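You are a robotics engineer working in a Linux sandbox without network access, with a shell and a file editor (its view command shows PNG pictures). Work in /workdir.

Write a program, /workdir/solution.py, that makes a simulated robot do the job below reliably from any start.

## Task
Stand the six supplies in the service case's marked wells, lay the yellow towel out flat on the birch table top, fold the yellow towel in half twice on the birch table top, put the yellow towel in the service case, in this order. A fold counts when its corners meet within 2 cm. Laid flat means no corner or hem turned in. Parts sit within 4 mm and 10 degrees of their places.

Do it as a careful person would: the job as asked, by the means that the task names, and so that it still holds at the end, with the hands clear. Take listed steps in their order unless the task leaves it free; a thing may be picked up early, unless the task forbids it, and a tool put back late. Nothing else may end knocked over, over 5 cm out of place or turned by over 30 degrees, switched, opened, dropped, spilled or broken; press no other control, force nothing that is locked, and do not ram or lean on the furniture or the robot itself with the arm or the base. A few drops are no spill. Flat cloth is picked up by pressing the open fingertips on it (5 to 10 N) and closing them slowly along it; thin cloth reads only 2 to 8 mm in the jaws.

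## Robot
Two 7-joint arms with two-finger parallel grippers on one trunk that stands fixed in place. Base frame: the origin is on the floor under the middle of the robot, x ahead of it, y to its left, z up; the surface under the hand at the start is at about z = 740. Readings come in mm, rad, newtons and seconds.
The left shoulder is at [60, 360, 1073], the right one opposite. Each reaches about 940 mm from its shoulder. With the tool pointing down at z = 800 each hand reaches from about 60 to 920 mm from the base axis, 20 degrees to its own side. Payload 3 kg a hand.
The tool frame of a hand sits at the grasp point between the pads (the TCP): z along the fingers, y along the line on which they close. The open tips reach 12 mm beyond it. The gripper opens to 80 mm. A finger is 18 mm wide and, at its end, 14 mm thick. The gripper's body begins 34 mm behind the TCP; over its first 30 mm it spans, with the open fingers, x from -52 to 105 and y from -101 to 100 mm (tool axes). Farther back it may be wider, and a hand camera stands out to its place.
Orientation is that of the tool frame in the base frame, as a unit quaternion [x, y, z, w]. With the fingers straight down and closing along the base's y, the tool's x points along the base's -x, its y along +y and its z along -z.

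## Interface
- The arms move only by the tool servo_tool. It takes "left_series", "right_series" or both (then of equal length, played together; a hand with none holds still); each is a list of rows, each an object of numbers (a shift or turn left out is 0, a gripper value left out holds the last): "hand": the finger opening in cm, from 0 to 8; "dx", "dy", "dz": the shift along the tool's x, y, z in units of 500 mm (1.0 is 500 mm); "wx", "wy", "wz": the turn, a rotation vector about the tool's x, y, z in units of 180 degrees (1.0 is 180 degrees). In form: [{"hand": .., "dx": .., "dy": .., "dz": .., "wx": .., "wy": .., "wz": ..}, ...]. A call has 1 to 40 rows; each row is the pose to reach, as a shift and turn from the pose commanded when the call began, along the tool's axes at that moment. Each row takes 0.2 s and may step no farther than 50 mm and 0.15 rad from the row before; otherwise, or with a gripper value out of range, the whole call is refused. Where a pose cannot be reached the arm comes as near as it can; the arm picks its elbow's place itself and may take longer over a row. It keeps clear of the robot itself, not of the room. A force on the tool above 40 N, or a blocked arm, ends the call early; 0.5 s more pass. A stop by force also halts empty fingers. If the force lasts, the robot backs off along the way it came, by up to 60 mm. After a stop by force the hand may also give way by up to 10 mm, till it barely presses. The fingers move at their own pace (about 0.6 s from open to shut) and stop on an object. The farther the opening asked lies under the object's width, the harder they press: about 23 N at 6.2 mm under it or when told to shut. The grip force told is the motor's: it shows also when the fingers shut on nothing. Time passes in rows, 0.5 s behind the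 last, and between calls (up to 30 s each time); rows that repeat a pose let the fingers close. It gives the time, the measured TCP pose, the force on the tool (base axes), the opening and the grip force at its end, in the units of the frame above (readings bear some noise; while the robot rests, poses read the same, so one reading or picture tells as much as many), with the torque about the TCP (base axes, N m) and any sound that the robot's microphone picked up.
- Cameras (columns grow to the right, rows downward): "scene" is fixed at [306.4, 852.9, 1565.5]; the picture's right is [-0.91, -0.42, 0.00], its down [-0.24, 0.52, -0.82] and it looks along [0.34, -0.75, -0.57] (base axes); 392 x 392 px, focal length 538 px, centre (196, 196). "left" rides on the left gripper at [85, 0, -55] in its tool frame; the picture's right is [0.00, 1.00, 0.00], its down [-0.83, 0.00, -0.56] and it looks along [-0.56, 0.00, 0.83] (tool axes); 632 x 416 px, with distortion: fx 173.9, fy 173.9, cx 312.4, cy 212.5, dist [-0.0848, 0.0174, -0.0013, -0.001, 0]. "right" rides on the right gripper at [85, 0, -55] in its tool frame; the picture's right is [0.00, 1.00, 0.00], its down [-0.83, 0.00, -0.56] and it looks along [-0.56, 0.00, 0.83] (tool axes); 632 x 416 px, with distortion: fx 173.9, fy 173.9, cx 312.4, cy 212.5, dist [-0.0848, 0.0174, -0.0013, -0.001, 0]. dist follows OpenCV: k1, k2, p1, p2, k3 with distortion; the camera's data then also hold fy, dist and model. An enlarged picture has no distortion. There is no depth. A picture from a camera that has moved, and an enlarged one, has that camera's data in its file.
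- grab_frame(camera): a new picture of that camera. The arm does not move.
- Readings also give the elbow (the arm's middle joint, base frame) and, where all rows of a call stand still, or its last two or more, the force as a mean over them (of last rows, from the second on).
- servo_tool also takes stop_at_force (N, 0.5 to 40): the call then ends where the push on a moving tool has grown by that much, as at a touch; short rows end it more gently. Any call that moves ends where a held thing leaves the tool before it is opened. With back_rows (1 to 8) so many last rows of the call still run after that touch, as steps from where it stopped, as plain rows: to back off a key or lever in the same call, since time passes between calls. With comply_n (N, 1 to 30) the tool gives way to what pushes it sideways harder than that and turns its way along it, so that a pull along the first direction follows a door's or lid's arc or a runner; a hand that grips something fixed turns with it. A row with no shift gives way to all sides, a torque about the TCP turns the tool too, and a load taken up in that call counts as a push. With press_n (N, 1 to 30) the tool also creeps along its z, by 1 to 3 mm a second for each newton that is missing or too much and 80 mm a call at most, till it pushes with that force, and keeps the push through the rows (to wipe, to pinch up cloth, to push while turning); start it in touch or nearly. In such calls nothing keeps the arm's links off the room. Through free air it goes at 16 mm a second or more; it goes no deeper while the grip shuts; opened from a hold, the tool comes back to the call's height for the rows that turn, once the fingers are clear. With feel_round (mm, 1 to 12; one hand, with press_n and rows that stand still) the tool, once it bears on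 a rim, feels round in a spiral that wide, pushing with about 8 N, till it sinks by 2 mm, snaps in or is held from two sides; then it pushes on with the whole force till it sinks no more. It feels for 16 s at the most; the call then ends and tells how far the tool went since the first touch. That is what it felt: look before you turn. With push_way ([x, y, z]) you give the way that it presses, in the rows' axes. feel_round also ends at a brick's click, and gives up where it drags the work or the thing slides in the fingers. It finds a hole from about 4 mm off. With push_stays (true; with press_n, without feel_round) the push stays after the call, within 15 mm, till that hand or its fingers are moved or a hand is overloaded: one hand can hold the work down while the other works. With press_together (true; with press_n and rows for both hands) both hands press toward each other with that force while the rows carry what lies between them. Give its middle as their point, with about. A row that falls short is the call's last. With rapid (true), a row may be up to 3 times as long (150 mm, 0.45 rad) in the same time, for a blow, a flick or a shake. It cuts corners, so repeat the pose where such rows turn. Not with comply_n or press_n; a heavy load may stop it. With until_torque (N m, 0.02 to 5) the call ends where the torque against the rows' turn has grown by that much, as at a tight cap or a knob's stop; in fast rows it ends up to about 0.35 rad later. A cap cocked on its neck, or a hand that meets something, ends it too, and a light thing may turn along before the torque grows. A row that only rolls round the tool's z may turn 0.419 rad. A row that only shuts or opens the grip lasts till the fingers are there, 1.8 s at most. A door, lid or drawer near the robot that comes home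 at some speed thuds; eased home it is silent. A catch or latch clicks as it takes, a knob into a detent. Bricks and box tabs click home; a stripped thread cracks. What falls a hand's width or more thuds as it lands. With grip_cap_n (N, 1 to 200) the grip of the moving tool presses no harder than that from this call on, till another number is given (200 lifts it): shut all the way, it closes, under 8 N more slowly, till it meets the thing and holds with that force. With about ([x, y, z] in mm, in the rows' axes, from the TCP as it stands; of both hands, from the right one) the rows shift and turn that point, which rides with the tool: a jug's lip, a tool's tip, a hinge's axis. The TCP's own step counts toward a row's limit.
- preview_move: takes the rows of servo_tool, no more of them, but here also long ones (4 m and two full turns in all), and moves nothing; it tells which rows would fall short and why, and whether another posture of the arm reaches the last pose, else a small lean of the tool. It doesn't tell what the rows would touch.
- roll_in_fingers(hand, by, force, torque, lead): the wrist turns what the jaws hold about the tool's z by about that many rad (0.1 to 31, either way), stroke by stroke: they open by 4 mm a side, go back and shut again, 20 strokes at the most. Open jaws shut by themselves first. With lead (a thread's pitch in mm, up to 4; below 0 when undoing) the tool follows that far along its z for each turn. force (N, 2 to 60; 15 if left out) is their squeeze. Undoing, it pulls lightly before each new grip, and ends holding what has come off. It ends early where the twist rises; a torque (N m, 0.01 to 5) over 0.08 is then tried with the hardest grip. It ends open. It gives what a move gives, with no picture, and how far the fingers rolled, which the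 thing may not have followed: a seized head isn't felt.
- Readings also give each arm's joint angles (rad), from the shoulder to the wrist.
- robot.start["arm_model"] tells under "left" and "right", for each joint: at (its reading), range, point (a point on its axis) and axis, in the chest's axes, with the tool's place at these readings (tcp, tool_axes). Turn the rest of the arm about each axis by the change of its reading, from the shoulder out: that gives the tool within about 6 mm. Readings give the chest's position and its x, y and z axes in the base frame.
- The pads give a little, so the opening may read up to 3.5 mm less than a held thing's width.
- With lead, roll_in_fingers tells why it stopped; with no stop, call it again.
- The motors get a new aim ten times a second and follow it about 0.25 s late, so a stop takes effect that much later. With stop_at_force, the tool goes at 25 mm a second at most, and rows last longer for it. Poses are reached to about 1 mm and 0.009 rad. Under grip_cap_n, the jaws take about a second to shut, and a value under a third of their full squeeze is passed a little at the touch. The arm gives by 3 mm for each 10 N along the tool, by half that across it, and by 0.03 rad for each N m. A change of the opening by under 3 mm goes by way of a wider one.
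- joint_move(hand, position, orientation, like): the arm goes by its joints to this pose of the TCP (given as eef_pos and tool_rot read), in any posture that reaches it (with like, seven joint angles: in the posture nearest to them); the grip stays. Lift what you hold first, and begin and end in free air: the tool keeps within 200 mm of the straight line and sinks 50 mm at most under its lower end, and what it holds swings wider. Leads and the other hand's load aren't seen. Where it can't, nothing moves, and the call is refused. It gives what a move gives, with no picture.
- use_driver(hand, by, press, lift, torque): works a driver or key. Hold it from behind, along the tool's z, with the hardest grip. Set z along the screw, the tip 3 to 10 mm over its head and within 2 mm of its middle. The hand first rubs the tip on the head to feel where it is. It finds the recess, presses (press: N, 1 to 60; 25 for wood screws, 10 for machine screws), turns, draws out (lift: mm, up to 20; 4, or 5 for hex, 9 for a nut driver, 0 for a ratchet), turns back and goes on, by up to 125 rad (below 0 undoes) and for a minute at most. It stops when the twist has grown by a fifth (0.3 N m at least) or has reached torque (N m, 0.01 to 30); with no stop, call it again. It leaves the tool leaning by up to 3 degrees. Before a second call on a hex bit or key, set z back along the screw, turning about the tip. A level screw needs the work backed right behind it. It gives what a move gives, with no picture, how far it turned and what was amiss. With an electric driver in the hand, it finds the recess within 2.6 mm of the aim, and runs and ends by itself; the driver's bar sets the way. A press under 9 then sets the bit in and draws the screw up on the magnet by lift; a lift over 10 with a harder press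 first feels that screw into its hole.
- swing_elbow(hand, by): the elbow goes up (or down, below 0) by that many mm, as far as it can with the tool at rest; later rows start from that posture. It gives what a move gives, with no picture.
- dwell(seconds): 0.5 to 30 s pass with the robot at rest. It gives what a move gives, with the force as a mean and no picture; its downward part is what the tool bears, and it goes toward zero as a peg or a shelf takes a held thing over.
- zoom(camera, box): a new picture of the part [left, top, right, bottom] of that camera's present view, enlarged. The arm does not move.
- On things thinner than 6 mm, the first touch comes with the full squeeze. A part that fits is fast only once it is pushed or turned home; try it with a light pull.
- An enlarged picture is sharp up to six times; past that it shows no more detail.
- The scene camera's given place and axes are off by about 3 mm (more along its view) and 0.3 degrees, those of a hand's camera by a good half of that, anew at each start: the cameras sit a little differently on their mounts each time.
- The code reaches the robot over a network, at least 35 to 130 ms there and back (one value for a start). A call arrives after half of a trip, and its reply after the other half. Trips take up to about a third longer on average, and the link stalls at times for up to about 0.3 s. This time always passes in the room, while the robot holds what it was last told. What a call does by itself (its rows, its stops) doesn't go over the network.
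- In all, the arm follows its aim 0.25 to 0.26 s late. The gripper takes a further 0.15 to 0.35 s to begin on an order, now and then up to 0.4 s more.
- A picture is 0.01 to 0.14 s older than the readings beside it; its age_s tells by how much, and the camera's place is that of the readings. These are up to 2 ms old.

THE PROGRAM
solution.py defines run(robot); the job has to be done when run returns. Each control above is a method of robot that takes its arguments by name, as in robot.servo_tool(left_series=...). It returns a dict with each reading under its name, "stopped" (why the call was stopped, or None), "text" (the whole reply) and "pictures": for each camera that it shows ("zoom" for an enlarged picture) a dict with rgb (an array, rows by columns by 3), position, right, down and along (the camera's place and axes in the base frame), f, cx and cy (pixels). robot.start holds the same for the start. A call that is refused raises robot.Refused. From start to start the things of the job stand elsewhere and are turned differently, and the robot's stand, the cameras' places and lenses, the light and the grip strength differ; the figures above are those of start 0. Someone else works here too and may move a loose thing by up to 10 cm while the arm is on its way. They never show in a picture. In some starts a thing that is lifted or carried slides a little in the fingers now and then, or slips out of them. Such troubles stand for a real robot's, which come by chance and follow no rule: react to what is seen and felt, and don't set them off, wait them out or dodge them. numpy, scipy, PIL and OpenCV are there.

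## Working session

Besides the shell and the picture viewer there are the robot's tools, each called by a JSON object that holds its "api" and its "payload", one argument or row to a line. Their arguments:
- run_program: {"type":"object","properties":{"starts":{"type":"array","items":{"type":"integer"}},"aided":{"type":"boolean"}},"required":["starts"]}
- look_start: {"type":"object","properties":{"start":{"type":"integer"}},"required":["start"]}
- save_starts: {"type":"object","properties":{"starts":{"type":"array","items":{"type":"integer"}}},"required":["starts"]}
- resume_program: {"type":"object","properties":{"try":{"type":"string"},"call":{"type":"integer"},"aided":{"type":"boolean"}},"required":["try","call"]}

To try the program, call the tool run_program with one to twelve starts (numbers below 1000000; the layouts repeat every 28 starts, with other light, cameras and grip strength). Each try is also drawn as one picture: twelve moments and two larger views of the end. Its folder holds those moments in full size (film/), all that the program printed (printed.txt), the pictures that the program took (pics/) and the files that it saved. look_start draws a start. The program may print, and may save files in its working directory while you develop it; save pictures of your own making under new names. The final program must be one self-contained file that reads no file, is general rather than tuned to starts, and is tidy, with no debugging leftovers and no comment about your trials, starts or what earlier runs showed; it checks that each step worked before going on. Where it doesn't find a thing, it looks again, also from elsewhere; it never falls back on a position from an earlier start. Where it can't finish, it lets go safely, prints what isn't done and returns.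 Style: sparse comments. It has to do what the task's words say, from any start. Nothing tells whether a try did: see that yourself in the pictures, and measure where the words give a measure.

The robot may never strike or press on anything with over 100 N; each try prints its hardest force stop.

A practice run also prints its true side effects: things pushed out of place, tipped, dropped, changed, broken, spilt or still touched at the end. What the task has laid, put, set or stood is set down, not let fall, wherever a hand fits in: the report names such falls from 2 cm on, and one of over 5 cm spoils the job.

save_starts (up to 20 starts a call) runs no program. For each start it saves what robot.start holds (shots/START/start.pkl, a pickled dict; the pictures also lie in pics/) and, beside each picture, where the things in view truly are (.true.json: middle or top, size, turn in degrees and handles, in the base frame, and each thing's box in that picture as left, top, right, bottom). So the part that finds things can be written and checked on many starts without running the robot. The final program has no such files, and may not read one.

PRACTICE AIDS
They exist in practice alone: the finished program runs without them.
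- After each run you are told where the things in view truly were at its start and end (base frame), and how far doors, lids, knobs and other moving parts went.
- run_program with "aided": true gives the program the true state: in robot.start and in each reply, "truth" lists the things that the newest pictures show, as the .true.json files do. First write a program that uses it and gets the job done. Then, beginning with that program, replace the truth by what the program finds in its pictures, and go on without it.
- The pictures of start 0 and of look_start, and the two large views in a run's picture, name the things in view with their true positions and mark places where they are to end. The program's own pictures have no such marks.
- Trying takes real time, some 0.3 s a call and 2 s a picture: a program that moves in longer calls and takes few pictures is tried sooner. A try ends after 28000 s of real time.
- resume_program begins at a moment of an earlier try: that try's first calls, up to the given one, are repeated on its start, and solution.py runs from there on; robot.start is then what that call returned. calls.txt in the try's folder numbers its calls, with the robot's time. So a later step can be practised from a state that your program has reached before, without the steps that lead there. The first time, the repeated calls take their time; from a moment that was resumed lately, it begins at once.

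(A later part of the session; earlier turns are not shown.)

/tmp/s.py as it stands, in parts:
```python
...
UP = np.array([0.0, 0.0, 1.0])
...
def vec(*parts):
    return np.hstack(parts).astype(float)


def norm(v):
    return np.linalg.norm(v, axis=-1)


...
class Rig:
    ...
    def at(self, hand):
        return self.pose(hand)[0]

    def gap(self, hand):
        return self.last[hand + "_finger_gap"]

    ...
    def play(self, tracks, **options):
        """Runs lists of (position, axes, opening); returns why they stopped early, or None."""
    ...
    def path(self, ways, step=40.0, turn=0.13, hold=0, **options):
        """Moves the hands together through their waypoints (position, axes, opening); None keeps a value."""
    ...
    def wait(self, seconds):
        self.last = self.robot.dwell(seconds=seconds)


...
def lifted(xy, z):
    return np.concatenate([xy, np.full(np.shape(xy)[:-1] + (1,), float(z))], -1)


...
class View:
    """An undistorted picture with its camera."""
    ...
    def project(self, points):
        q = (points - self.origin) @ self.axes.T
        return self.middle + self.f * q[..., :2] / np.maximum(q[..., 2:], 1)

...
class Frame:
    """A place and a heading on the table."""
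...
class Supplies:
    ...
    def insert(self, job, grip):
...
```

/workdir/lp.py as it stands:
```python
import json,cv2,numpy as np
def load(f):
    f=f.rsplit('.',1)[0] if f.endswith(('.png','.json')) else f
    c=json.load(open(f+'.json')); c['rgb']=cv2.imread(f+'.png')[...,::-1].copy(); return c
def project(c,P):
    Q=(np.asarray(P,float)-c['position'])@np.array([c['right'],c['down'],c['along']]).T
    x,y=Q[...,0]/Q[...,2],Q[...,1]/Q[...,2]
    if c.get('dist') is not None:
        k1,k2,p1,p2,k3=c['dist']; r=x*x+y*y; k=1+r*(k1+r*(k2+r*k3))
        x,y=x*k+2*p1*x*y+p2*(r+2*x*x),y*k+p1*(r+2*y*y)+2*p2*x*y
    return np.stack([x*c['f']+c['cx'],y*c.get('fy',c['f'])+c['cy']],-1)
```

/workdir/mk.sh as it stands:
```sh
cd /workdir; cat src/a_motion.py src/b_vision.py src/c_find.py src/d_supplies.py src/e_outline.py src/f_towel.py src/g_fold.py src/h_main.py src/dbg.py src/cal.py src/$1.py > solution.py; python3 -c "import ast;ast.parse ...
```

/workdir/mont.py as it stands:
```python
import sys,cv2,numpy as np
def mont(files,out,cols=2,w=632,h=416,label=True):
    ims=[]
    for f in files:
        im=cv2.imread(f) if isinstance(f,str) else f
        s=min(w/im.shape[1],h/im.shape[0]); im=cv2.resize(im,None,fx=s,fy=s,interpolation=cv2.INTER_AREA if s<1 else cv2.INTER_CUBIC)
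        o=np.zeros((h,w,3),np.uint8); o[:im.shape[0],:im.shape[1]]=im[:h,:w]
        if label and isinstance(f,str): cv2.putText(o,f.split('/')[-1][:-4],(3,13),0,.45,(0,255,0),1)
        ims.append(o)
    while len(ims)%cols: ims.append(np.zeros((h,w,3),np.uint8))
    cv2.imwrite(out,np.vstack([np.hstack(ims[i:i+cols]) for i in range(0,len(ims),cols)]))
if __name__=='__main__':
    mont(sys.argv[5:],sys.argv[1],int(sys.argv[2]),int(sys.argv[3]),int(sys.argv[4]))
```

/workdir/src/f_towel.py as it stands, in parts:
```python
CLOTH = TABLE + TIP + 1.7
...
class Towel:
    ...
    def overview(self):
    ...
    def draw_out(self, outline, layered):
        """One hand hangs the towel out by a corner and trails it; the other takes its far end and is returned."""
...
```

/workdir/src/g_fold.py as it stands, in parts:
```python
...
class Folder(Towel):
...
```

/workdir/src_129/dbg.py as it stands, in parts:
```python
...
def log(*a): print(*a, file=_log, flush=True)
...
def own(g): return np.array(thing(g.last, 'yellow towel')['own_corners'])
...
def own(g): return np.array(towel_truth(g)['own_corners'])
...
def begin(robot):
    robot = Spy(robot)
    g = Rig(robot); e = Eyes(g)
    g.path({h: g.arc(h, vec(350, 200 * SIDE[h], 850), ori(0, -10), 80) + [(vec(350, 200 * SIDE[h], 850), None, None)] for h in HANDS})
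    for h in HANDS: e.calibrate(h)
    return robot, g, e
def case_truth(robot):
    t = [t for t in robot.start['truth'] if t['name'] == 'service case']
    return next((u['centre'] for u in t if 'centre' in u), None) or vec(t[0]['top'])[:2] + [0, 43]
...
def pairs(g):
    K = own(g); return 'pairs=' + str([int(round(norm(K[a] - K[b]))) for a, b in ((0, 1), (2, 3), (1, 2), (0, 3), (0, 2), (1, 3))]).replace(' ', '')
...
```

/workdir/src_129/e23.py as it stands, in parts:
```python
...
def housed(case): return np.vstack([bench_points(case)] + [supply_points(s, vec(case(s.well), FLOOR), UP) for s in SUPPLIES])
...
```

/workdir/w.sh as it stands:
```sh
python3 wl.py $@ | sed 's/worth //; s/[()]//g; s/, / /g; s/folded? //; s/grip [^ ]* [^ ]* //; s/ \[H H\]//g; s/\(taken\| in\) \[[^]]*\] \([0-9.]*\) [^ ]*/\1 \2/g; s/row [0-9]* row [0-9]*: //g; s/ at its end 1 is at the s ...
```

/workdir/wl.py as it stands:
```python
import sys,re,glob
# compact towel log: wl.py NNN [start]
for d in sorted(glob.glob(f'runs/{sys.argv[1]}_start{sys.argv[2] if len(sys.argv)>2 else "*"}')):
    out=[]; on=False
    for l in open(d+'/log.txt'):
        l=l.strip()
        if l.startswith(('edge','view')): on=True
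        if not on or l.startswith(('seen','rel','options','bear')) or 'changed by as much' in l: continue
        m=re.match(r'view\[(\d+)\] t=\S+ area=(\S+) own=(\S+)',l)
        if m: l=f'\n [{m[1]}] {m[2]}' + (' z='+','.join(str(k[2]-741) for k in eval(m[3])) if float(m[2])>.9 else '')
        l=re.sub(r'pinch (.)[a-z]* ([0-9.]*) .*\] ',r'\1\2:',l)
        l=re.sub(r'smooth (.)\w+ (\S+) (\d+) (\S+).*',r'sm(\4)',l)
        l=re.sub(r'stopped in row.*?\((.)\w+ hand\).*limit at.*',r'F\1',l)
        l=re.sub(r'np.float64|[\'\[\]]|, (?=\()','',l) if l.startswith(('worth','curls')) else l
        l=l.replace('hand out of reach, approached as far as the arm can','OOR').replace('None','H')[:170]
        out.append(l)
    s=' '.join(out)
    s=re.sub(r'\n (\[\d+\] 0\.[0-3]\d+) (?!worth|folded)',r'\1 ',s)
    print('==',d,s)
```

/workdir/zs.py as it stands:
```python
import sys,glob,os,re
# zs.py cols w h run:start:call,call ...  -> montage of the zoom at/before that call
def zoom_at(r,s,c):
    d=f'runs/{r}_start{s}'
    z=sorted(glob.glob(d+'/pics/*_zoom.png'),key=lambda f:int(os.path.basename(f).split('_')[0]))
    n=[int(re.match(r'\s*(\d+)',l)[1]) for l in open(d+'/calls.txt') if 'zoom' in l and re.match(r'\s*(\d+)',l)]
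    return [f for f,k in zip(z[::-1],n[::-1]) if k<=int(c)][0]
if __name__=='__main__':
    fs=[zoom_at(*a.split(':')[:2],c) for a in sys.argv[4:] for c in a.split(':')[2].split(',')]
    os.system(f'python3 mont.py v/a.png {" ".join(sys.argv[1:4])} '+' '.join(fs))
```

```bash
cd /workdir; sh w.sh 130
```

```text
== runs/130_start30 edge 236.0 246.0 
 [9] 0.283 c2:84 -0.7c1:57 -0.5c0:2 0.3c3:2 0.4 5 116 132 r0.11:2.4 [19] 0.342 [23] Fl 
 [29] 0.325 c3:48 -0.0c3:92 -1.1c1:47 0.8c0:5 0.2 3 84 96 l0.04:1.6 [47] 0.320 
 [55] 0.320 c3:48 0.0c3:92 -1.0c1:45 1.0c0:6 0.3 3 83 95 r0.11:7.4 [66] 0.328 
 [73] 0.338 c3:41 0.4c3:65 -1.0c1:27 -0.5c0:37 0.9 4 97 96 r0.04:2.0 
 [89] 0.442 l6:0.2 l8:2.7 taut 302 2.8 1.9 [H -22] taut 302 2.8 1.9 [H -22] 
 [124] 0.406 c1:5 0.7c2:3 0.9c3:87 -1.3c3:25 0.5 2 105 117 r0.11:2.6 
 [134] 0.411 l6:2.7 taut 342 2.8 2.3 [H 0] 
 [149] 0.452 r5:5.4 taut 245 2.7 2.7 
 [172] 0.891 c2:11 0.7c1:8 -0.1c0:16 0.6c3:5 0.3 2 276 281 hem -1 -81 294 r6:2.8 [178] Fr l6:3.0 taut 243 3.0 2.8 [0 H] 
 [202] 0.866 c3:4 0.7c2:2 0.7c1:47 0.5c0:3 0.6 1 243 242 hem 1 -83 313 r6:2.6 l6:2.8 [215] right OOR: joint 4; short by 11.0 mm and 0.0 rad taut 302 2.8 2.4 
 [233] 1.001 z=0,0,0,9 c0:1 0.6c3:3 0.7c2:3 0.8c1:1 0.6 0 297 306 hem -1 -88 311 r6:2.9 l6:2.6 taut 285 2.6 2.6 
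 [262] 0.889 c1:4 0.8c0:3 0.6c3:5 0.1c2:1 0.6 1 243 256 hem 1 -81 308 [267] Fr r6:2.5 l6:3.1 [277] right OOR: joint 4; short by 12.0 mm and 0.0 rad taut 270 3.1 2.5 [0 H] 
 [295] 0.994 z=1,12,3,10 c2:1 0.7c1:3 0.9c0:3 0.7c3:4 0.7 0 304 307 curls c2:1 5c1:3 14c0:3 2c3:4 9 l6:2.4 r6:2.7 [[7,-11,25],[3,-7,10]] 
 [319] 0.504 [160.4 318.2] 0.968 pairs=[312,309,7,13,312,309] strip [-26.7 -64.9] 0.2 
 [333] 0.501 [159.1 318. ] 0.971 pairs=[305,304,9,13,306,303] strip [-0.4 -4.7] 19.0 level 755.4 notch 17 3 4 3 3 2 2 1 2 notch 2 2 3 6 12 17 7 2 2 ridge [7.3 6.6] notch 8 11 16 22 33 31 24 19 14 [[38,-30,25],[19,-45,15]] 
 [377] 0.259 [162.5 164.8] 0.948 pairs=[6,19,9,19,11,23] 
 [380] 0.260 [162.9 164.6] 0.948 pairs=[6,19,9,19,11,23] 
 [393] 0.261 [161.8 166.5] 0.948 pairs=[6,19,10,19,11,23] taken 3.6 pairs=[5,19,10,19,11,22] in 3.7 pairs=[4,21,5,16,9,18] limit
== runs/130_start33 edge 240.0 246.0 
 [9] 0.296 c2:78 -0.7c1:41 -0.8c0:13 0.0c3:61 0.3 4 118 134 l0.11:2.5 
 [21] 0.404 r6:3.0 taut 349 2.5 3.1 [0 H] 
 [35] 0.497 l5:2.6 taut 270 2.3 2.7 [0 H] 
 [59] 0.989 z=0,8,2,14 c1:1 0.9c0:3 0.9c3:9 0.4c2:3 0.9 2 302 304 smc3:3 smc2:136 
 [79] 0.991 z=0,7,2,15 c1:1 0.9c0:4 1.0c3:8 0.9c2:2 0.9 0 304 304 hem 1 -2 311 r6:3.1 l6:2.8 taut 293 2.8 3.1 
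 [108] 1.008 z=0,7,2,14 c1:1 0.9c0:3 0.9c3:8 0.8c2:2 0.9 0 309 311 curls c1:1 7c0:3 -2c3:8 11c2:2 2 l6:3.9 r6:2.4 [[6,-8,27],[4,-10,9]] 
 [132] 0.506 [160.2 319.2] 0.97 pairs=[9,7,315,318,318,315] strip [-21. -66.] 0.5 
 [146] 0.502 [159.7 318. ] 0.969 pairs=[9,6,311,313,313,311] strip [-1.1 -2.2] 20.0 level 754.8 notch 7 1 1 1 1 1 1 1 1 notch 1 2 2 7 15 7 3 2 2 ridge [5.1 2.6] notch 7 11 17 24 35 24 18 14 10 [[37,-27,24],[18,-44,15]] 
 [193] 0.259 [161.6 166.5] 0.944 pairs=[9,9,11,2,10,10] 
 [196] 0.259 [162.1 165.9] 0.945 pairs=[9,9,11,2,10,10] 
 [209] 0.260 [162.5 165.6] 0.946 pairs=[9,9,11,2,11,10] taken 6.6 pairs=[9,8,10,2,9,9] in 3.8 pairs=[6,12,11,3,11,9] 
 [228] 0.269 [164.7 166.2] 0.962 pairs=[6,13,12,3,12,9] PACKED 479.4 
 [232] 0.269 c3:9 0.8c2:141 0.2c2:209 0.6c1:149 0.9 1 154 159 r0.02:2.1 [251] 0.367 l6:3.0 taut 390 3.0 2.1 [H 0] 
 [266] 0.501 
 [269] 0.507 r5:3.0 taut 285 3.0 3.0 
 [292] 0.997 z=0,12,2,15 c3:5 0.5c2:4 1.0c1:6 0.9c0:3 0.8 1 310 313 smc3:5 
 [305] 0.996 z=0,12,2,15 c3:5 0.6c2:3 1.0c1:6 0.9c0:3 0.8 0 310 313 curls c3:5 12c2:3 2c1:6 10c0:3 -1 FLAT 674.9
== runs/130_start34 edge 234.0 246.0 
 [9] 0.219 c2:42 -1.0c1:42 -0.9c0:2 -0.3c3:6 0.4 6 101 130 r0.11:3.8 
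 [19] 0.493 l6:2.4 taut 363 2.2 3.6 [H 0] 
 [34] 0.461 r5:3.1 taut 226 2.5 3.1 
 [58] 0.428 c0:1 0.7c3:7 0.5c1:32 -0.0c1:19 -0.1 3 51 65 r0.11:1.9 
 [68] 0.401 l6:0.0 l8:2.7 taut 372 2.7 2.1 [H 0] 
 [89] 0.477 
 [92] 0.492 r5:3.3 taut 227 2.6 2.9 
 [117] 0.411 c2:7 0.4c3:9 0.1c1:21 -0.1c1:17 0.5 5 38 46 r0.11:2.2 
 [127] 0.424 l6:2.7 taut 371 2.9 2.2 [H 0] 
 [142] 0.501 r5:2.3 taut 236 2.9 2.5 
 [167] 0.909 z=7,0,11,0 c2:6 0.2c3:4 0.7c0:4 0.8c1:16 -0.0 3 280 274 hem 1 6 311 r6:2.5 l6:3.5 taut 281 3.5 2.5 
 [196] 1.001 z=1,0,0,0 c2:2 0.9c3:4 0.9c0:4 1.0c1:5 0.3 1 301 311 smc1:6 
 [207] 0.999 z=1,0,0,0 c2:2 0.9c3:5 0.8c0:4 0.9c1:1 0.3 1 305 312 hem -1 -87 305 r6:2.5 
 [222] 0.981 z=1,0,0,0 c2:2 0.9c3:5 0.7c0:4 0.9c1:2 0.8 0 297 300 hem -1 -1 297 [226] Fr r6:2.5 [229] Fr l6:2.2 taut 301 2.2 2.5 
 [251] 1.013 z=9,0,1,0 c2:2 0.9c3:4 0.8c0:1 0.8c1:14 -0.0 1 300 314 smc1:14 
 [264] 1.010 z=9,0,1,0 c2:1 0.9c3:3 0.8c0:2 0.7c1:14 0.1 1 298 314 hem 1 1 314 r6:2.7 l6:6.0 taut 288 2.4 2.7 
 [294] 1.008 z=3,0,0,0 c2:2 0.8c3:5 0.8c0:3 1.0c1:2 0.4 1 304 310 smc1:2 
 [306] 1.007 z=3,0,0,0 c2:2 0.9c3:5 0.8c0:3 0.9c1:2 0.7 0 304 309 curls c2:2 3c3:5 1c0:3 2c1:2 1 l6:2.8 r6:2.7 [[21,-29,30],[0,-2,9]] 
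 [330] 0.509 [160.4 320.1] 0.971 pairs=[2,1,316,316,317,315] strip [-26.  -64.2] -0.0 
 [343] 0.505 [158.6 318.1] 0.98 pairs=[3,1,311,312,312,311] strip [-2.4 -0.9] 18.9 level 755.6 notch 23 3 3 3 3 3 3 4 4 notch 4 4 5 10 19 11 5 4 3 ridge [3.8 7.4] notch 11 16 22 29 40 36 29 24 20 [[38,-30,24],[14,-40,13]] 
 [387] 0.260 [161.5 163.3] 0.964 pairs=[4,6,9,4,10,4] 
 [390] 0.260 [161.8 162.9] 0.965 pairs=[4,6,9,4,10,4] 
 [402] 0.261 [162.1 163.2] 0.965 pairs=[4,5,8,5,10,4] limit
== runs/130_start35 edge 236.0 246.0 
 [9] 0.214 c2:56 -0.5c0:1 0.1c3:6 -0.1c2:57 -1.1 5 100 135 l0.11:2.8 [22] 0.332 
 [33] 0.344 c0:65 0.3c1:32 0.8c3:6 -0.1c2:62 -0.7 4 112 145 l0.08:2.2 [46] 0.297 
 [52] 0.297 c3:36 1.0c0:2 0.7c1:45 0.8c1:102 -1.5 1 126 124 r0.04:4.4 [69] 0.275 
 [76] 0.279 c0:91 -0.4c0:49 -0.4c2:9 0.6c1:66 -0.3 5 138 144 l0.11:2.0 [88] 0.299 
 [95] 0.289 c0:2 1.0c1:63 -0.2c2:73 -0.3c2:62 0.8 3 120 122 l0.11:3.5 [107] 0.296 r6:3.1 taut 325 3.1 3.1 [45 H] 
 [122] 0.599 
 [125] 0.614 l5:2.8 taut 243 3.2 3.1 
 [151] 0.648 c2:1 0.8c3:69 0.8c0:13 0.7c1:35 0.6 1 209 218 l4:2.9 [176] 0.320 r6:4.2 taut 330 3.2 4.2 [0 H] 
 [191] 0.446 l5:12.4 taut 209 12.4 4.1 
 [218] 0.591 c2:42 -0.3c3:5 -0.2c0:10 0.5c1:22 0.8 4 165 181 r0.06:2.0 [232] 0.296 l6:4.8 taut 310 4.8 1.8 [H -22] [247] 0.303 [248] right OOR: the arm would meet the other arm; short by 34.0 mm and 0.052 rad REFUSED joint_move it found no way there; nothing moved [249] right OOR: the arm would meet
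 [257] 0.286 c0:2 -0.1c2:17 -0.3c2:72 0.6c3:4 0.2 5 78 61 l0.11:2.3 [269] 0.269 r6:7.7 taut 308 2.2 7.4 [22 H] [284] 0.320 l5:4.1 [292] stopped in row 8 left hand: the held thing left the tool; the commanded pose is now the measured one taut 316 0.2 7.1 
 [306] 0.172 c1:40 0.6c0:56 0.2c0:87 -0.4c3:18 0.8 2 104 120 l0.11:6.1 [318] 0.183 
 [324] 0.213 c2:84 0.7c0:2 -0.3c3:72 -0.4c3:28 0.6 3 98 103 r0.11:2.3 [335] 0.262 l6:5.0 taut 380 4.4 2.6 [0 0] 
 [351] 0.505 
 [354] 0.504 r5:7.9 taut 270 4.4 6.7 [0 H] 
 [380] 0.877 c1:0 0.9c0:2 0.8c3:51 -0.1c2:9 0.7 2 243 254 hem 1 13 303 r6:3.0 limit
== runs/130_start39 edge 238.0 246.0 
 [10] 0.271 c2:66 0.2c1:54 -0.8c0:3 0.4c3:2 0.7 4 110 136 l0.11:2.0 
 [24] 0.404 r6:2.8 taut 347 2.0 2.8 [0 0] 
 [38] 0.594 
 [41] 0.597 l5:2.6 taut 265 2.6 2.6 [H 0] 
 [66] 0.789 c1:3 0.5c2:121 0.3c3:2 0.7c0:3 0.9 1 180 193 hem -1 -93 312 [71] Fr r6:2.7 [74] Fr l6:2.9 taut 298 2.9 2.7 
 [96] 1.001 z=1,1,0,2 c0:2 0.9c1:1 0.7c2:2 0.6c3:3 0.8 0 304 308 curls c0:2 3c1:1 1c2:2 1c3:3 1 l6:3.0 r6:3.0 [[12,-17,27],[-1,2,7]] 
 [120] 0.505 [159.9 320.8] 0.965 pairs=[4,2,314,316,316,314] strip [-23.7 -67.3] 0.4 
 [133] 0.503 [158.7 319.8] 0.971 pairs=[4,2,310,313,312,311] strip [-0.5  0.1] 20.1 level 755.7 notch 6 0 0 1 1 1 1 0 1 notch 1 2 2 5 14 11 4 2 2 ridge [4.4 7.7] notch 11 16 21 27 36 30 22 18 14 [[38,-30,24],[9,-34,12]] 
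 [181] 0.260 [162.3 162.8] 0.964 pairs=[6,2,5,10,9,7] 
 [184] 0.261 [162.5 162.5] 0.967 pairs=[6,2,5,10,9,7] 
 [197] 0.261 [162.2 163.1] 0.966 pairs=[6,2,5,11,9,6] taken 4.2 pairs=[5,2,4,9,7,6] in 3.6 pairs=[3,2,4,7,6,6] 
 [220] 0.252 [161.9 163.1] 0.936 pairs=[3,3,4,7,6,6] PACKED 451.4 
 [223] 0.252 c0:1 0.7c3:152 0.8c3:223 0.8c1:158 0.9 0 153 154 l0.06:1.4 [240] 0.108 
 [251] 0.253 c0:1 0.8c3:152 0.8c3:222 0.9c3:157 0.9 0 152 154 r0.02:2.1 
 [271] 0.432 l6:3.0 taut 327 2.9 1.9 [H 0] 
 [286] 0.556 
 [289] 0.561 r5:3.1 taut 275 2.9 3.1 
 [312] 0.901 z=0,1,0,3 c2:2 0.7c3:0 0.7c0:7 0.7c1:49 -0.1 1 252 265 hem 1 -77 305 r6:2.5 l6:8.9 [326] right OOR: joint 4; short by 7.0 mm and 0.0 rad [327] right OOR: joint 4; short by 17.0 mm and 0.07 rad [328] right OOR: the arm would meet the robot's body; short by 3.0 mm and 0.017 rad taut 267 3
 [339] 0.847 c2:29 0.6c3:23 0.8c0:3 0.6c1:49 -0.1 1 250 266 hem 1 -76 312 r6:2.7 l6:3.1 [352] right OOR: joint 4; short by 12.0 mm and 0.0 rad [353] right OOR: joint 4; short by 17.0 mm and 0.07 rad [354] right OOR: the arm would meet the robot's body; short by 3.0 mm and 0.017 rad taut 272 2.5 2.4 
 [364] 0.409 c2:35 0.5c3:94 0.5c0:1 0.7c1:54 -0.1 2 123 122 l0.11:2.2 [377] 0.394 [382] Fr r6:2.4 taut 364 2.2 2.4 [0 H] 
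 [393] 0.451 l5:2.2 taut 289 2.6 2.4 
 [418] 0.982 z=0,6,7,0 c0:3 0.8c3:1 0.8c2:2 0.8c1:2 1.0 0 308 309 curls c0:3 3c3:1 2c2:2 6c1:2 6 FLAT 913.6
== runs/130_start42 edge 236.0 246.0 
 [9] 0.209 c2:2 0.0c1:49 -0.5c0:3 -0.1c3:11 0.4 5 102 116 l0.11:3.8 [21] 0.374 r6:1.8 taut 366 3.3 1.8 [0 0] 
 [35] 0.529 
 [38] 0.562 l5:2.7 taut 259 2.7 1.8 [H 0] [56] Fr [57] Fr [58] Fr 
 [64] 0.663 c1:10 -0.6c2:69 0.8c3:24 0.4c0:2 0.4 3 211 225 r0.11:1.8 [75] 0.358 l6:5.7 taut 369 5.6 1.8 [H 0] 
 [90] 0.452 r5:11.1 taut 247 4.2 10.9 
 [114] 0.871 c3:8 0.4c0:3 0.7c1:30 0.9c2:26 0.4 3 272 275 hem 1 -98 311 r6:2.7 l6:4.2 taut 282 2.6 2.7 
 [143] 1.003 z=2,0,0,0 c2:1 0.9c3:2 0.9c0:4 0.8c1:2 0.6 0 305 310 curls c2:1 0c3:2 -2c0:4 0c1:2 0 l6:2.7 r6:2.9 [[17,-27,22],[-18,36,15]] 
 [167] 0.504 [161.9 317.9] 0.959 pairs=[4,2,315,316,318,313] strip [-27.7 -65.8] 0.7 
 [181] 0.502 [160.3 316.8] 0.968 pairs=[4,2,311,312,314,309] strip [-3.1 -1.8] 19.7 level 755.3 notch 1 1 2 2 2 2 2 2 18 notch 2 2 3 5 14 13 5 3 2 ridge [3.9 2.8] notch 15 19 24 32 41 29 21 15 8 [[37,-28,24],[-13,6,8]] 
 [225] 0.257 [161.8 164.5] 0.945 pairs=[3,92,86,9,87,9] 
 [228] 0.257 [161.8 164.5] 0.944 pairs=[3,92,86,9,87,9] 
 [242] 0.239 [162.4 162.4] 0.889 pairs=[4,66,61,9,64,7] [245] Fl 
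 [251] 0.239 [162.2 162.4] 0.888 pairs=[4,66,61,9,64,7] [254] Fl 
 [260] 0.239 [162.2 162.6] 0.889 pairs=[4,66,61,9,64,7] [263] Fl 
 [270] 0.239 [162.2 162.4] 0.889 pairs=[4,66,61,9,64,7] [273] Fl 
 [280] 0.240 [162.6 162.7] 0.889 pairs=[4,66,61,9,64,7] [283] Fl 
 [289] 0.240 [162.4 162.6] 0.889 pairs=[4,66,61,9,64,7] [292] Fl 
 [298] 0.239 c0:2 0.3c2:128 -0.2c2:139 -0.3c2:103 0.9 3 123 136 r0.02:5.7 [318] 0.350 
 [325] 0.354 c0:111 -0.5c1:0 0.4c2:18 0.0c3:126 0.9 3 140 143 r4:2.9 [349] 0.352 
 [355] 0.349 c2:61 -0.6c2:111 0.7c3:63 -1.0c1:4 -0.2 3 139 145 r0.04:2.3 
 [371] 0.422 l6:2.8 taut 356 2.8 2.2 [H -22] 
 [386] 0.460 r5:2.8 taut 239 2.8 2.6 
 [411] 0.870 c0:10 -0.1c1:32 -0.3c2:3 0.8c3:2 0.7 3 279 287 hem -1 -83 290 r6:2.7 l6:2.9 taut 290 2.8 2.7 limit
```

```bash
cd /workdir; grep -n 'limit at\|\[5[0-9]\]' runs/130_start42/log.txt | cut -c1-120 | head -5; sed -n '/view\[181\]/,/view\[251\]/p' runs/130_start42/log.txt | grep 'view\|rel' | sed 's/ //g; s/open=.*//' | cut -c1-140; python3 zs.py 4 400 270 130:42:9,35,64,143,181,225,242,298
```

```text
22:   [56] stopped in row 1 (right hand): the force on the tool passed its limit at 40 N (the readings are from after th
23:   [57] stopped in row 1 (right hand): the force on the tool passed its limit at 40 N (the readings are from after th
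24:   [58] stopped in row 1 (right hand): the force on the tool passed its limit at 40 N (the readings are from after th
87:   [245] stopped in row 4 (left hand): the force on the tool passed its limit at 56 N (the readings are from after th
91:   [254] stopped in row 4 (left hand): the force on the tool passed its limit at 52 N (the readings are from after th
view[181]t=409.9area=0.502own=[[241,188,741],[242,185,743],[345,-108,742],[343,-107,741]]
rel[[31,-30,21],[-11,8,6]][[-153,-76,-18],[-149,-75,-16],[147,-79,-10],[145,-80,-18]]pairs=[5,8,295,298,300,294]
rel[[-144,-73,-14],[-140,-73,-12],[140,-64,13],[143,-75,-14]]pairs=[5,29,282,287,286,283]
rel[[-134,-72,-42],[-129,-73,-40],[135,-74,-36],[136,-75,-42]]pairs=[5,6,264,270,269,265]
rel[[-134,-72,-42],[-129,-73,-40],[135,-74,-36],[136,-75,-42]]pairs=[5,6,264,270,269,265]
view[225]t=486.6area=0.257own=[[297,-29,741],[299,-28,743],[330,52,741],[302,-36,741]]
view[228]t=488.1area=0.257own=[[297,-29,741],[299,-28,743],[330,52,741],[302,-36,741]]
view[242]t=513.0area=0.239own=[[321,30,741],[324,31,743],[347,88,741],[328,25,741]]
view[251]t=527.5area=0.239own=[[321,30,741],[324,31,743],[347,88,741],[328,25,741]]
```

View /workdir/v/a.png

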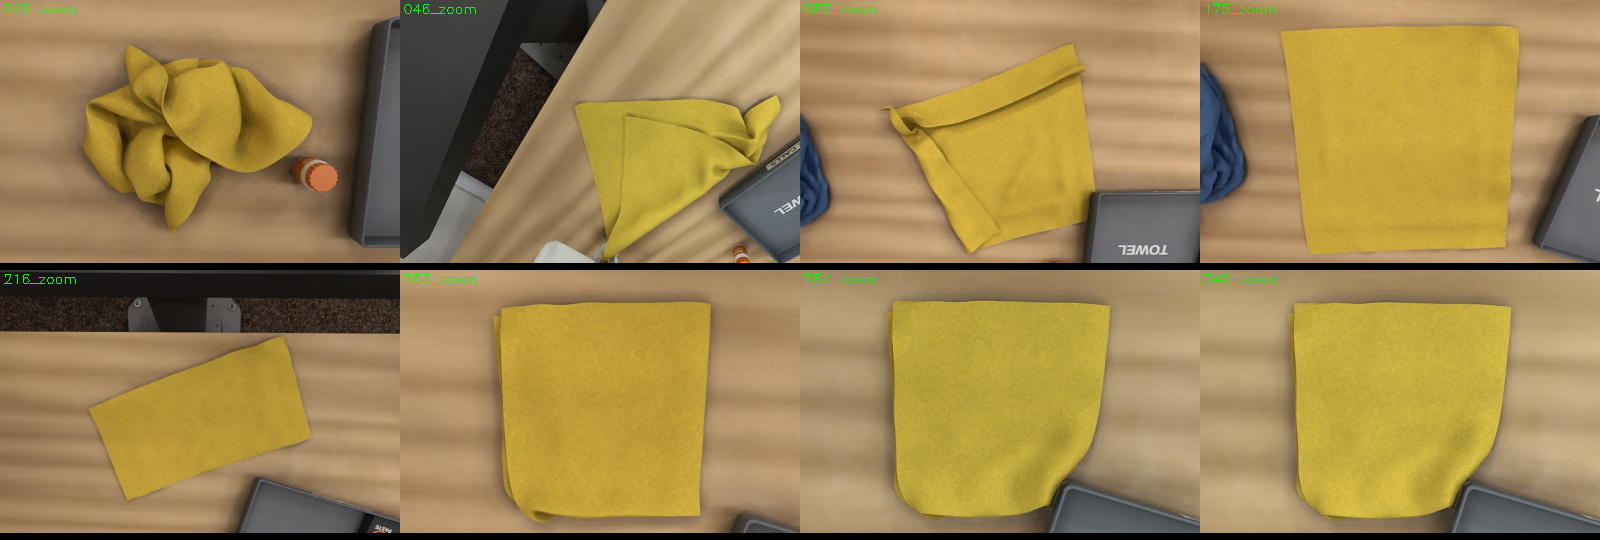

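```bash
cd /workdir && python3 build.py /tmp/s.py > /dev/null; cat > top.py <<'E'
import sys,glob,os; sys.path.insert(0,'/tmp')
from s import *
from lp import load
from zs import zoom_at
# top.py z run:start:calls -> rectified views, x up (200..800), y left (450..-350), grid 100
ims=[]
for a in sys.argv[2:]:
  for c in a.split(':')[2].split(','):
    v=View(load(zoom_at(*a.split(':')[:2],c)),np.zeros(3),np.zeros(2))
    X,Y=np.meshgrid(np.arange(800,200,-2),np.arange(450,-350,-2),indexing='ij')
    px=np.float32(v.project(lifted(np.dstack([X,Y]),float(sys.argv[1]))))
    im=cv2.remap(v.rgb,px[...,0],px[...,1],cv2.INTER_LINEAR); im[::50]=255; im[:,25::50]=255
    ims.append(cv2.putText(im,c,(3,15),0,.5,(0,255,0)))
cv2.imwrite('v/a.png',np.hstack(ims)[...,::-1])
E
grep zoom runs/130_start42/calls.txt | head -12 | cut -d' ' -f1,2 | tr '\n' ';'; python3 top.py 773 130:42:9,13,21,64
```

```text
2 3.3;3 3.4;6 10.2;8 12.2;9 12.3;13 23.0;21 47.5;23 51.4;35 85.4;38 88.0;41 90.8;63 146.2;
```

View /workdir/v/a.png

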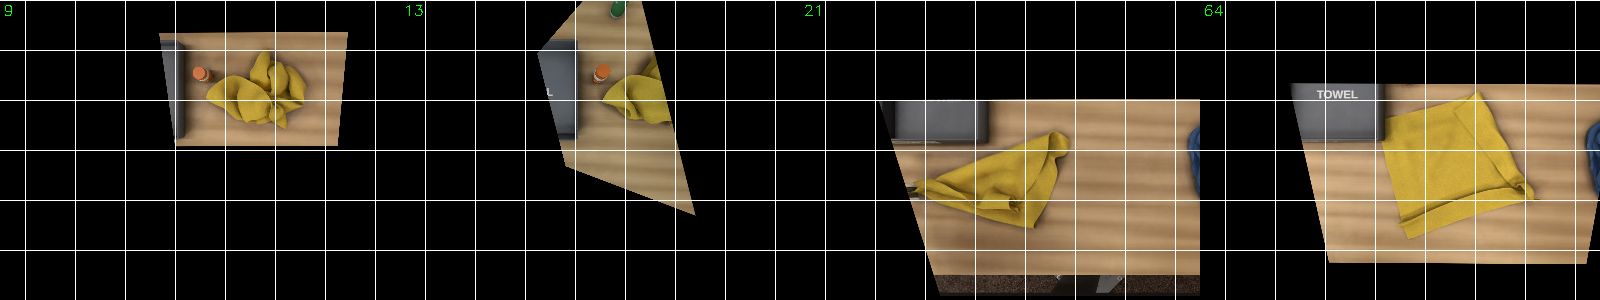

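```bash
cd /workdir && sed -n '/view\[64\]/,/view\[143\]/p' runs/130_start42/log.txt | grep 'view\|pinch' | sed 's/ //g; s/open=.*//' | cut -c1-140; grep zoom runs/130_start42/calls.txt | sed -n 13,24p | cut -d' ' -f1 | tr '\n' ' '; python3 top.py 773 130:42:75,90,113,142
```

```text
view[64]t=146.1area=0.663own=[[311,47,742],[403,-234,767],[586,-52,745],[563,117,741]]
pinchright0.11[]1.8
view[75]t=170.0area=0.358own=[[433,-223,748],[382,-82,753],[435,109,749],[412,-59,750]]
pinchleft6[-147.-0.0.][472.81.755.]5.7
view[90]t=208.0area=0.452own=[[469,-219,741],[281,-14,760],[413,111,752],[273,-56,741]]
pinchright5[35.0.0.][311.-31.755.]11.1
view[114]t=265.9area=0.871own=[[589,-265,746],[606,-18,770],[311,19,750],[285,-219,752]]
pinchright6[-8.-0.-0.][311.-186.754.]2.7
pinchleft6[178.-0.0.][581.-226.754.]4.2
view[143]t=338.3area=1.003own=[[647,61,743],[341,49,741],[347,-266,741],[662,-254,741]]
64 66 75 78 90 93 113 114 116 122 142 143 
```

View /workdir/v/a.png

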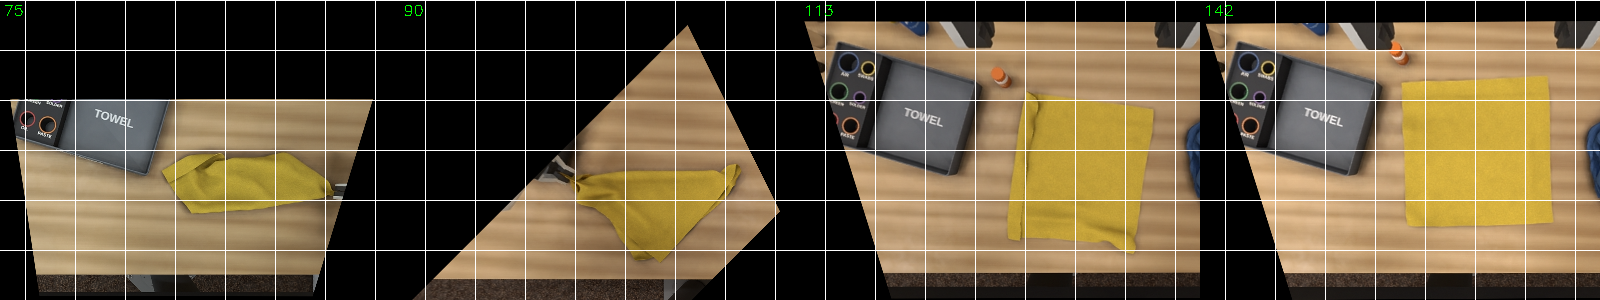

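```bash
cd /workdir; python3 zs.py 6 270 200 130:30:9,19,29,47,66,89 130:35:9,22,33,46,69,88,107,122,151,176,191,232 130:34:19,34,58,68,92,117; for s in 30 35; do grep 'seen\|^view' runs/130_start$s/log.txt | head -12 | sed 's/ //g; s/open=.*//; s/t=.*own=//' | tr '\n' ' '; echo; done
```

```text
view[9][[688,-130,744],[641,-170,741],[538,-219,741],[514,-5,741]] seen[475.-21.]c3:42 view[19][[433,52,745],[476,35,741],[409,-29,741],[407,-174,741]] seen[504.65.]c1:40 view[29][[434,52,744],[476,35,741],[409,-28,741],[405,-174,741]] seen[509.63.]c1:43 view[47][[436,50,741],[477,34,741],[409,-28,741],[405,-174,741]] view[55][[436,50,741],[477,34,741],[409,-28,741],[405,-174,741]] seen[406.-245.]c3:71 view[66][[411,10,741],[507,34,743],[362,-79,742],[403,-200,741]] view[73][[411,10,741],[507,34,743],[362,-79,742],[396,-196,741]] seen[485.57.]c1:31 
view[9][[705,-386,749],[642,-420,741],[539,-433,741],[595,-234,751]] seen[593.-240.]c3:6 view[22][[411,42,741],[500,-4,743],[376,90,741],[443,278,758]] view[33][[411,42,741],[500,-4,743],[376,90,741],[450,291,760]] seen[510.-25.]c1:23 view[46][[493,-13,750],[406,224,741],[392,34,754],[405,-7,741]] view[52][[494,-13,750],[405,224,741],[388,34,754],[405,-7,741]] seen[371.-10.]c3:34 view[69][[472,-201,750],[380,0,763],[474,34,767],[386,-125,741]] view[76][[473,-202,747],[380,1,763],[474,34,767],[386,-125,741]] seen[487.30.]c2:13 view[88][[331,2,741],[418,-8,744],[437,186,741],[509,75,753]] 
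```

View /workdir/v/a.png

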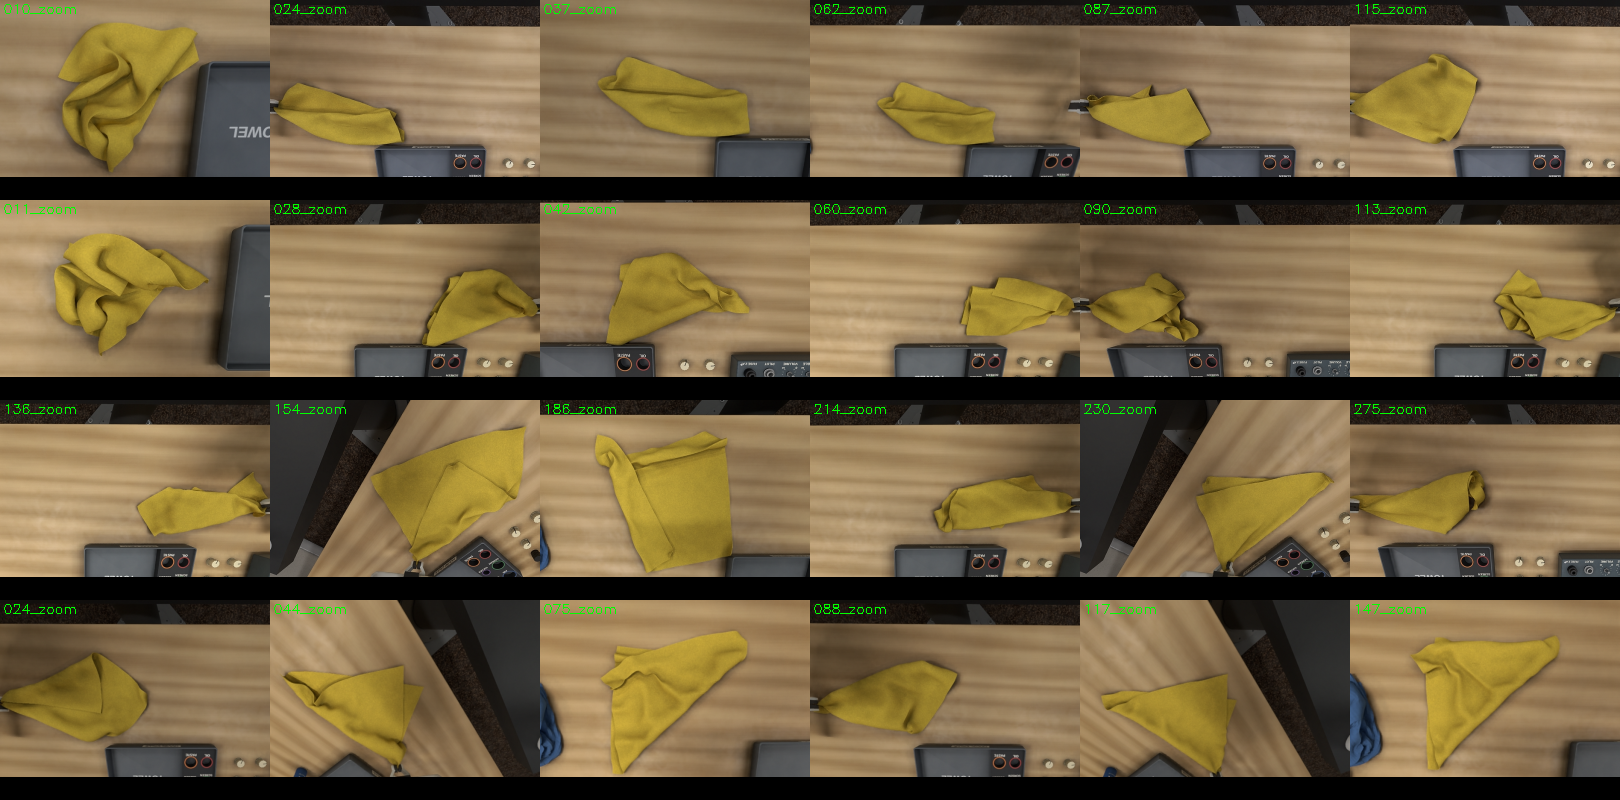

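```bash
cd /workdir && cat > src/e38.py <<'E'
def run(robot):
    robot, g, e = begin(robot)
    case = Frame(case_truth(robot), 0)
    T = Folder(g, e, case, housed(case))
    move = g.move
    def hang(h, tag):
        g.wait(1.5); robot.grab_frame(camera='scene')
        log('H', tag, sorted(int(a) for a in norm(own(g) - g.at(h))), g.gap(h), pairs(g))
    def spy(h, p=None, r=None, gap=None, **o):
        if p is not None and abs(p[1]) == 240 and p[2] == CLOTH + 15:
            hang(h, 'plain')
            for tag, by, ks in (('vert', 70 * UP, (1, 1, -1, -1)), ('fast', vec(0, 70, 0), (1, -1, 1, -1)), ('slow', vec(0, 70, 0), (1, 1, -1, -1))):
                p0, r0 = g.aim[h]
                g.play({h: [(p0 + k * by + 60 * UP * (tag == 'vert') * abs(k), r0, None) for k in ks * 3 + (0, 0, 0)]}, rapid=True)
                hang(h, tag)
        return move(h, p, r, gap, **o)
    g.move = spy
    take = T.take
    T.take = lambda h, hold, o, along, *a: along is None and take(h, hold, o, along, *a)
    T.draw_out(T.overview(), False)
E
sh mk.sh e38
```

```text
(no output)
```

{"api": "run_program", "payload": {
  "starts": [30,34,35],
  "aided": true
}}

```text
start 30: the program ran to its end; ended at 68 s after 32 calls; force stops 0; side effects: call towel is still touched; picture: runs/131_start30/film.png
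truly, at the start (base frame, mm): air duster can middle [805.0, 205.0, 789.0], turned -64.0 degrees; screen cleaner bottle middle [754.0, 69.0, 781.0], turned 169.0 degrees; foam swab tube middle [799.0, 269.0, 782.0], turned -26.0 degrees; thermal paste jar middle [711.0, -44.0, 763.0], turned -108.0 degrees; fan oil bottle middle [814.0, 135.0, 773.0], turned -86.0 degrees; solder coil tube middle [792.0, 16.0, 776.0], turned -65.0 degrees; yellow towel middle [572.0, -133.0, 759.0], its own corners [[688.0, -130.0, 744.0], [641.0, -170.0, 741.0], [538.0, -219.0, 741.0], [514.0, -5.0, 741.0]], 29% lying open; birch table top top [661.0, 65.0, 740.0], turned 90.0 degrees; service case top [621.0, 97.0, 747.0], turned 90.0 degrees; amplifier knob middle [571.0, 355.0, 749.0], turned -65.0 degrees; amplifier knob middle [571.0, 415.0, 749.0], turned -130.0 degrees; amplifier knob middle [627.0, 355.0, 749.0], turned -110.0 degrees; amplifier knob middle [627.0, 415.0, 749.0], turned -30.0 degrees; fuse cap middle [683.0, 355.0, 753.0], turned -90.0 degrees; service case middle [621.0, 140.0, 756.0], turned -90.0 degrees; tube shield middle [739.0, 355.0, 771.0], turned -90.0 degrees
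truly, at the end (base frame, mm): air duster can middle [805.0, 205.0, 789.0], turned -64.0 degrees; screen cleaner bottle middle [754.0, 69.0, 781.0], turned 169.0 degrees; foam swab tube middle [799.0, 269.0, 782.0], turned -26.0 degrees; thermal paste jar middle [711.0, -44.0, 763.0], turned -108.0 degrees; fan oil bottle middle [814.0, 135.0, 773.0], turned -86.0 degrees; solder coil tube middle [792.0, 16.0, 776.0], turned -65.0 degrees; yellow towel middle [400.0, 69.0, 754.0], its own corners [[368.0, 5.0, 741.0], [366.0, -99.0, 758.0], [447.0, 49.0, 741.0], [441.0, 173.0, 741.0]], 37% lying open; birch table top top [661.0, 65.0, 740.0], turned 90.0 degrees; service case top [621.0, 97.0, 747.0], turned 90.0 degrees; amplifier knob middle [571.0, 355.0, 749.0], turned -65.0 degrees; service case middle [621.0, 140.0, 756.0], turned -90.0 degrees; amplifier knob middle [571.0, 415.0, 749.0], turned -130.0 degrees; amplifier knob middle [627.0, 355.0, 749.0], turned -110.0 degrees; amplifier knob middle [627.0, 415.0, 749.0], turned -30.0 degrees; fuse cap middle [683.0, 355.0, 753.0], turned -90.0 degrees; amplifier knob middle [683.0, 415.0, 749.0], turned -80.0 degrees

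start 34: the program ran to its end; ended at 63 s after 30 calls; force stops 0; side effects: call towel is still touched; picture: runs/131_start34/film.png
truly, at the start (base frame, mm): air duster can middle [688.0, -60.0, 789.0], turned 157.0 degrees; screen cleaner bottle middle [823.0, 18.0, 781.0], turned 136.0 degrees; foam swab tube middle [757.0, 268.0, 782.0], turned -46.0 degrees; thermal paste jar middle [825.0, 129.0, 763.0], turned 147.0 degrees; fan oil bottle middle [821.0, 238.0, 773.0], turned -1.0 degrees; solder coil tube middle [776.0, 163.0, 776.0], turned -142.0 degrees; yellow towel middle [590.0, -158.0, 761.0], its own corners [[690.0, -97.0, 745.0], [655.0, -173.0, 741.0], [581.0, -259.0, 741.0], [502.0, -63.0, 745.0]], 21% lying open; birch table top top [661.0, 65.0, 740.0], turned 90.0 degrees; service case top [621.0, 97.0, 747.0], turned 90.0 degrees; service case middle [621.0, 140.0, 756.0], turned -90.0 degrees; amplifier knob middle [627.0, 355.0, 749.0], turned -110.0 degrees; fuse cap middle [683.0, 355.0, 753.0], turned -90.0 degrees; tube shield middle [739.0, 355.0, 771.0], turned -90.0 degrees; amplifier knob middle [571.0, 355.0, 749.0], turned -65.0 degrees; tube shield middle [795.0, 355.0, 771.0], turned -90.0 degrees; amplifier knob middle [627.0, 415.0, 749.0], turned -30.0 degrees
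truly, at the end (base frame, mm): air duster can middle [688.0, -60.0, 789.0], turned 157.0 degrees; screen cleaner bottle middle [823.0, 18.0, 781.0], turned 136.0 degrees; foam swab tube middle [757.0, 268.0, 782.0], turned -46.0 degrees; thermal paste jar middle [825.0, 129.0, 763.0], turned 147.0 degrees; fan oil bottle middle [821.0, 238.0, 773.0], turned -1.0 degrees; solder coil tube middle [776.0, 163.0, 776.0], turned -142.0 degrees; yellow towel middle [423.0, -71.0, 756.0], its own corners [[430.0, 10.0, 748.0], [417.0, 94.0, 741.0], [329.0, -9.0, 741.0], [414.0, -258.0, 759.0]], 39% lying open; birch table top top [661.0, 65.0, 740.0], turned 90.0 degrees; service case top [621.0, 97.0, 747.0], turned 90.0 degrees; service case middle [621.0, 140.0, 756.0], turned -90.0 degrees; blue t-shirt middle [506.0, -554.0, 781.0], its own corners (two of the hem, then the upper outer ends) [[370.0, -510.0, 742.0], [506.0, -536.0, 741.0], [420.0, -630.0, 743.0], [436.0, -475.0, 741.0]], the middle of its top edge [645.0, -562.0, 749.0], 13% lying open; amplifier knob middle [571.0, 355.0, 749.0], turned -65.0 degrees; amplifier knob middle [627.0, 355.0, 749.0], turned -110.0 degrees; amplifier knob middle [571.0, 415.0, 749.0], turned -130.0 degrees; fuse cap middle [683.0, 355.0, 753.0], turned -90.0 degrees; amplifier knob middle [627.0, 415.0, 749.0], turned -30.0 degrees

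start 35: the program ran to its end; ended at 69 s after 32 calls; force stops 0; side effects: call towel is still touched; picture: runs/131_start35/film.png
truly, at the start (base frame, mm): air duster can middle [803.0, -113.0, 789.0], turned 110.0 degrees; screen cleaner bottle middle [807.0, -342.0, 781.0], turned -40.0 degrees; foam swab tube middle [786.0, -8.0, 782.0], turned -29.0 degrees; thermal paste jar middle [822.0, 79.0, 763.0], turned 66.0 degrees; fan oil bottle middle [796.0, -200.0, 773.0], turned 174.0 degrees; solder coil tube middle [821.0, 32.0, 776.0], turned 80.0 degrees; yellow towel middle [601.0, -370.0, 764.0], its own corners [[705.0, -386.0, 749.0], [642.0, -420.0, 741.0], [539.0, -433.0, 741.0], [595.0, -234.0, 751.0]], 21% lying open; birch table top top [661.0, -135.0, 740.0], turned 90.0 degrees; service case top [621.0, -103.0, 747.0], turned 90.0 degrees; preamp tube middle [649.0, 627.0, 782.0], turned -10.0 degrees; power tube middle [703.0, 627.0, 796.0], turned -125.0 degrees; tube amplifier chassis middle [641.0, 415.0, 799.0], turned -90.0 degrees; preamp tube middle [649.0, 733.0, 782.0], turned -50.0 degrees; preamp tube middle [703.0, 680.0, 782.0], turned -90.0 degrees; tube block middle [676.0, 680.0, 750.0], turned -90.0 degrees; filter capacitor middle [703.0, 733.0, 784.0], turned -60.0 degrees
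truly, at the end (base frame, mm): air duster can middle [803.0, -113.0, 789.0], turned 110.0 degrees; screen cleaner bottle middle [807.0, -342.0, 781.0], turned -40.0 degrees; foam swab tube middle [786.0, -8.0, 782.0], turned -29.0 degrees; thermal paste jar middle [822.0, 79.0, 763.0], turned 66.0 degrees; fan oil bottle middle [796.0, -200.0, 773.0], turned 174.0 degrees; solder coil tube middle [821.0, 32.0, 776.0], turned 80.0 degrees; yellow towel middle [428.0, 116.0, 754.0], its own corners [[457.0, 41.0, 741.0], [517.0, -40.0, 741.0], [428.0, 76.0, 750.0], [440.0, 280.0, 761.0]], 29% lying open; birch table top top [661.0, -135.0, 740.0], turned 90.0 degrees; service case top [621.0, -103.0, 747.0], turned 90.0 degrees; amplifier knob middle [571.0, 215.0, 749.0], turned -130.0 degrees; amplifier knob middle [571.0, 155.0, 749.0], turned -65.0 degrees; amplifier knob middle [627.0, 215.0, 749.0], turned -30.0 degrees; amplifier knob middle [627.0, 155.0, 749.0], turned -110.0 degrees; amplifier knob middle [683.0, 215.0, 749.0], turned -80.0 degrees; fuse cap middle [683.0, 155.0, 753.0], turned -90.0 degrees; tube amplifier chassis middle [641.0, 415.0, 799.0], turned -90.0 degrees
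```

```bash
cd /workdir; cat runs/131_*/log.txt | grep '^H\|stopped\|seen\|REF' | cut -c1-110; python3 zs.py 3 400 270 131:30:999 131:34:999 131:35:999
```

```text
  seen [477. -21.] c3:40
H plain [96, 206, 277, 325] 1.7 pairs=[74,130,152,209,90,256]
H vert [97, 204, 277, 328] 1.7 pairs=[75,125,158,209,97,259]
H fast [93, 205, 276, 330] 1.8 pairs=[68,125,148,204,86,259]
H slow [92, 203, 275, 331] 1.8 pairs=[85,124,166,208,96,264]
  seen [502. -64.] c3:1
H plain [24, 222, 266, 352] 4.0 pairs=[88,215,139,255,65,341]
H vert [24, 222, 268, 352] 4.0 pairs=[88,215,139,256,67,341]
H fast [23, 224, 267, 354] 4.9 pairs=[90,218,142,257,57,344]
H slow [22, 225, 268, 355] 4.9 pairs=[89,219,142,257,71,345]
  seen [ 594. -240.] c3:6
H plain [55, 183, 249, 324] 2.8 pairs=[129,165,176,218,97,309]
H vert [55, 184, 249, 325] 2.8 pairs=[130,165,183,217,96,307]
H fast [45, 197, 254, 329] 3.0 pairs=[124,204,174,245,96,328]
H slow [45, 195, 252, 328] 3.3 pairs=[120,199,148,241,88,328]
```

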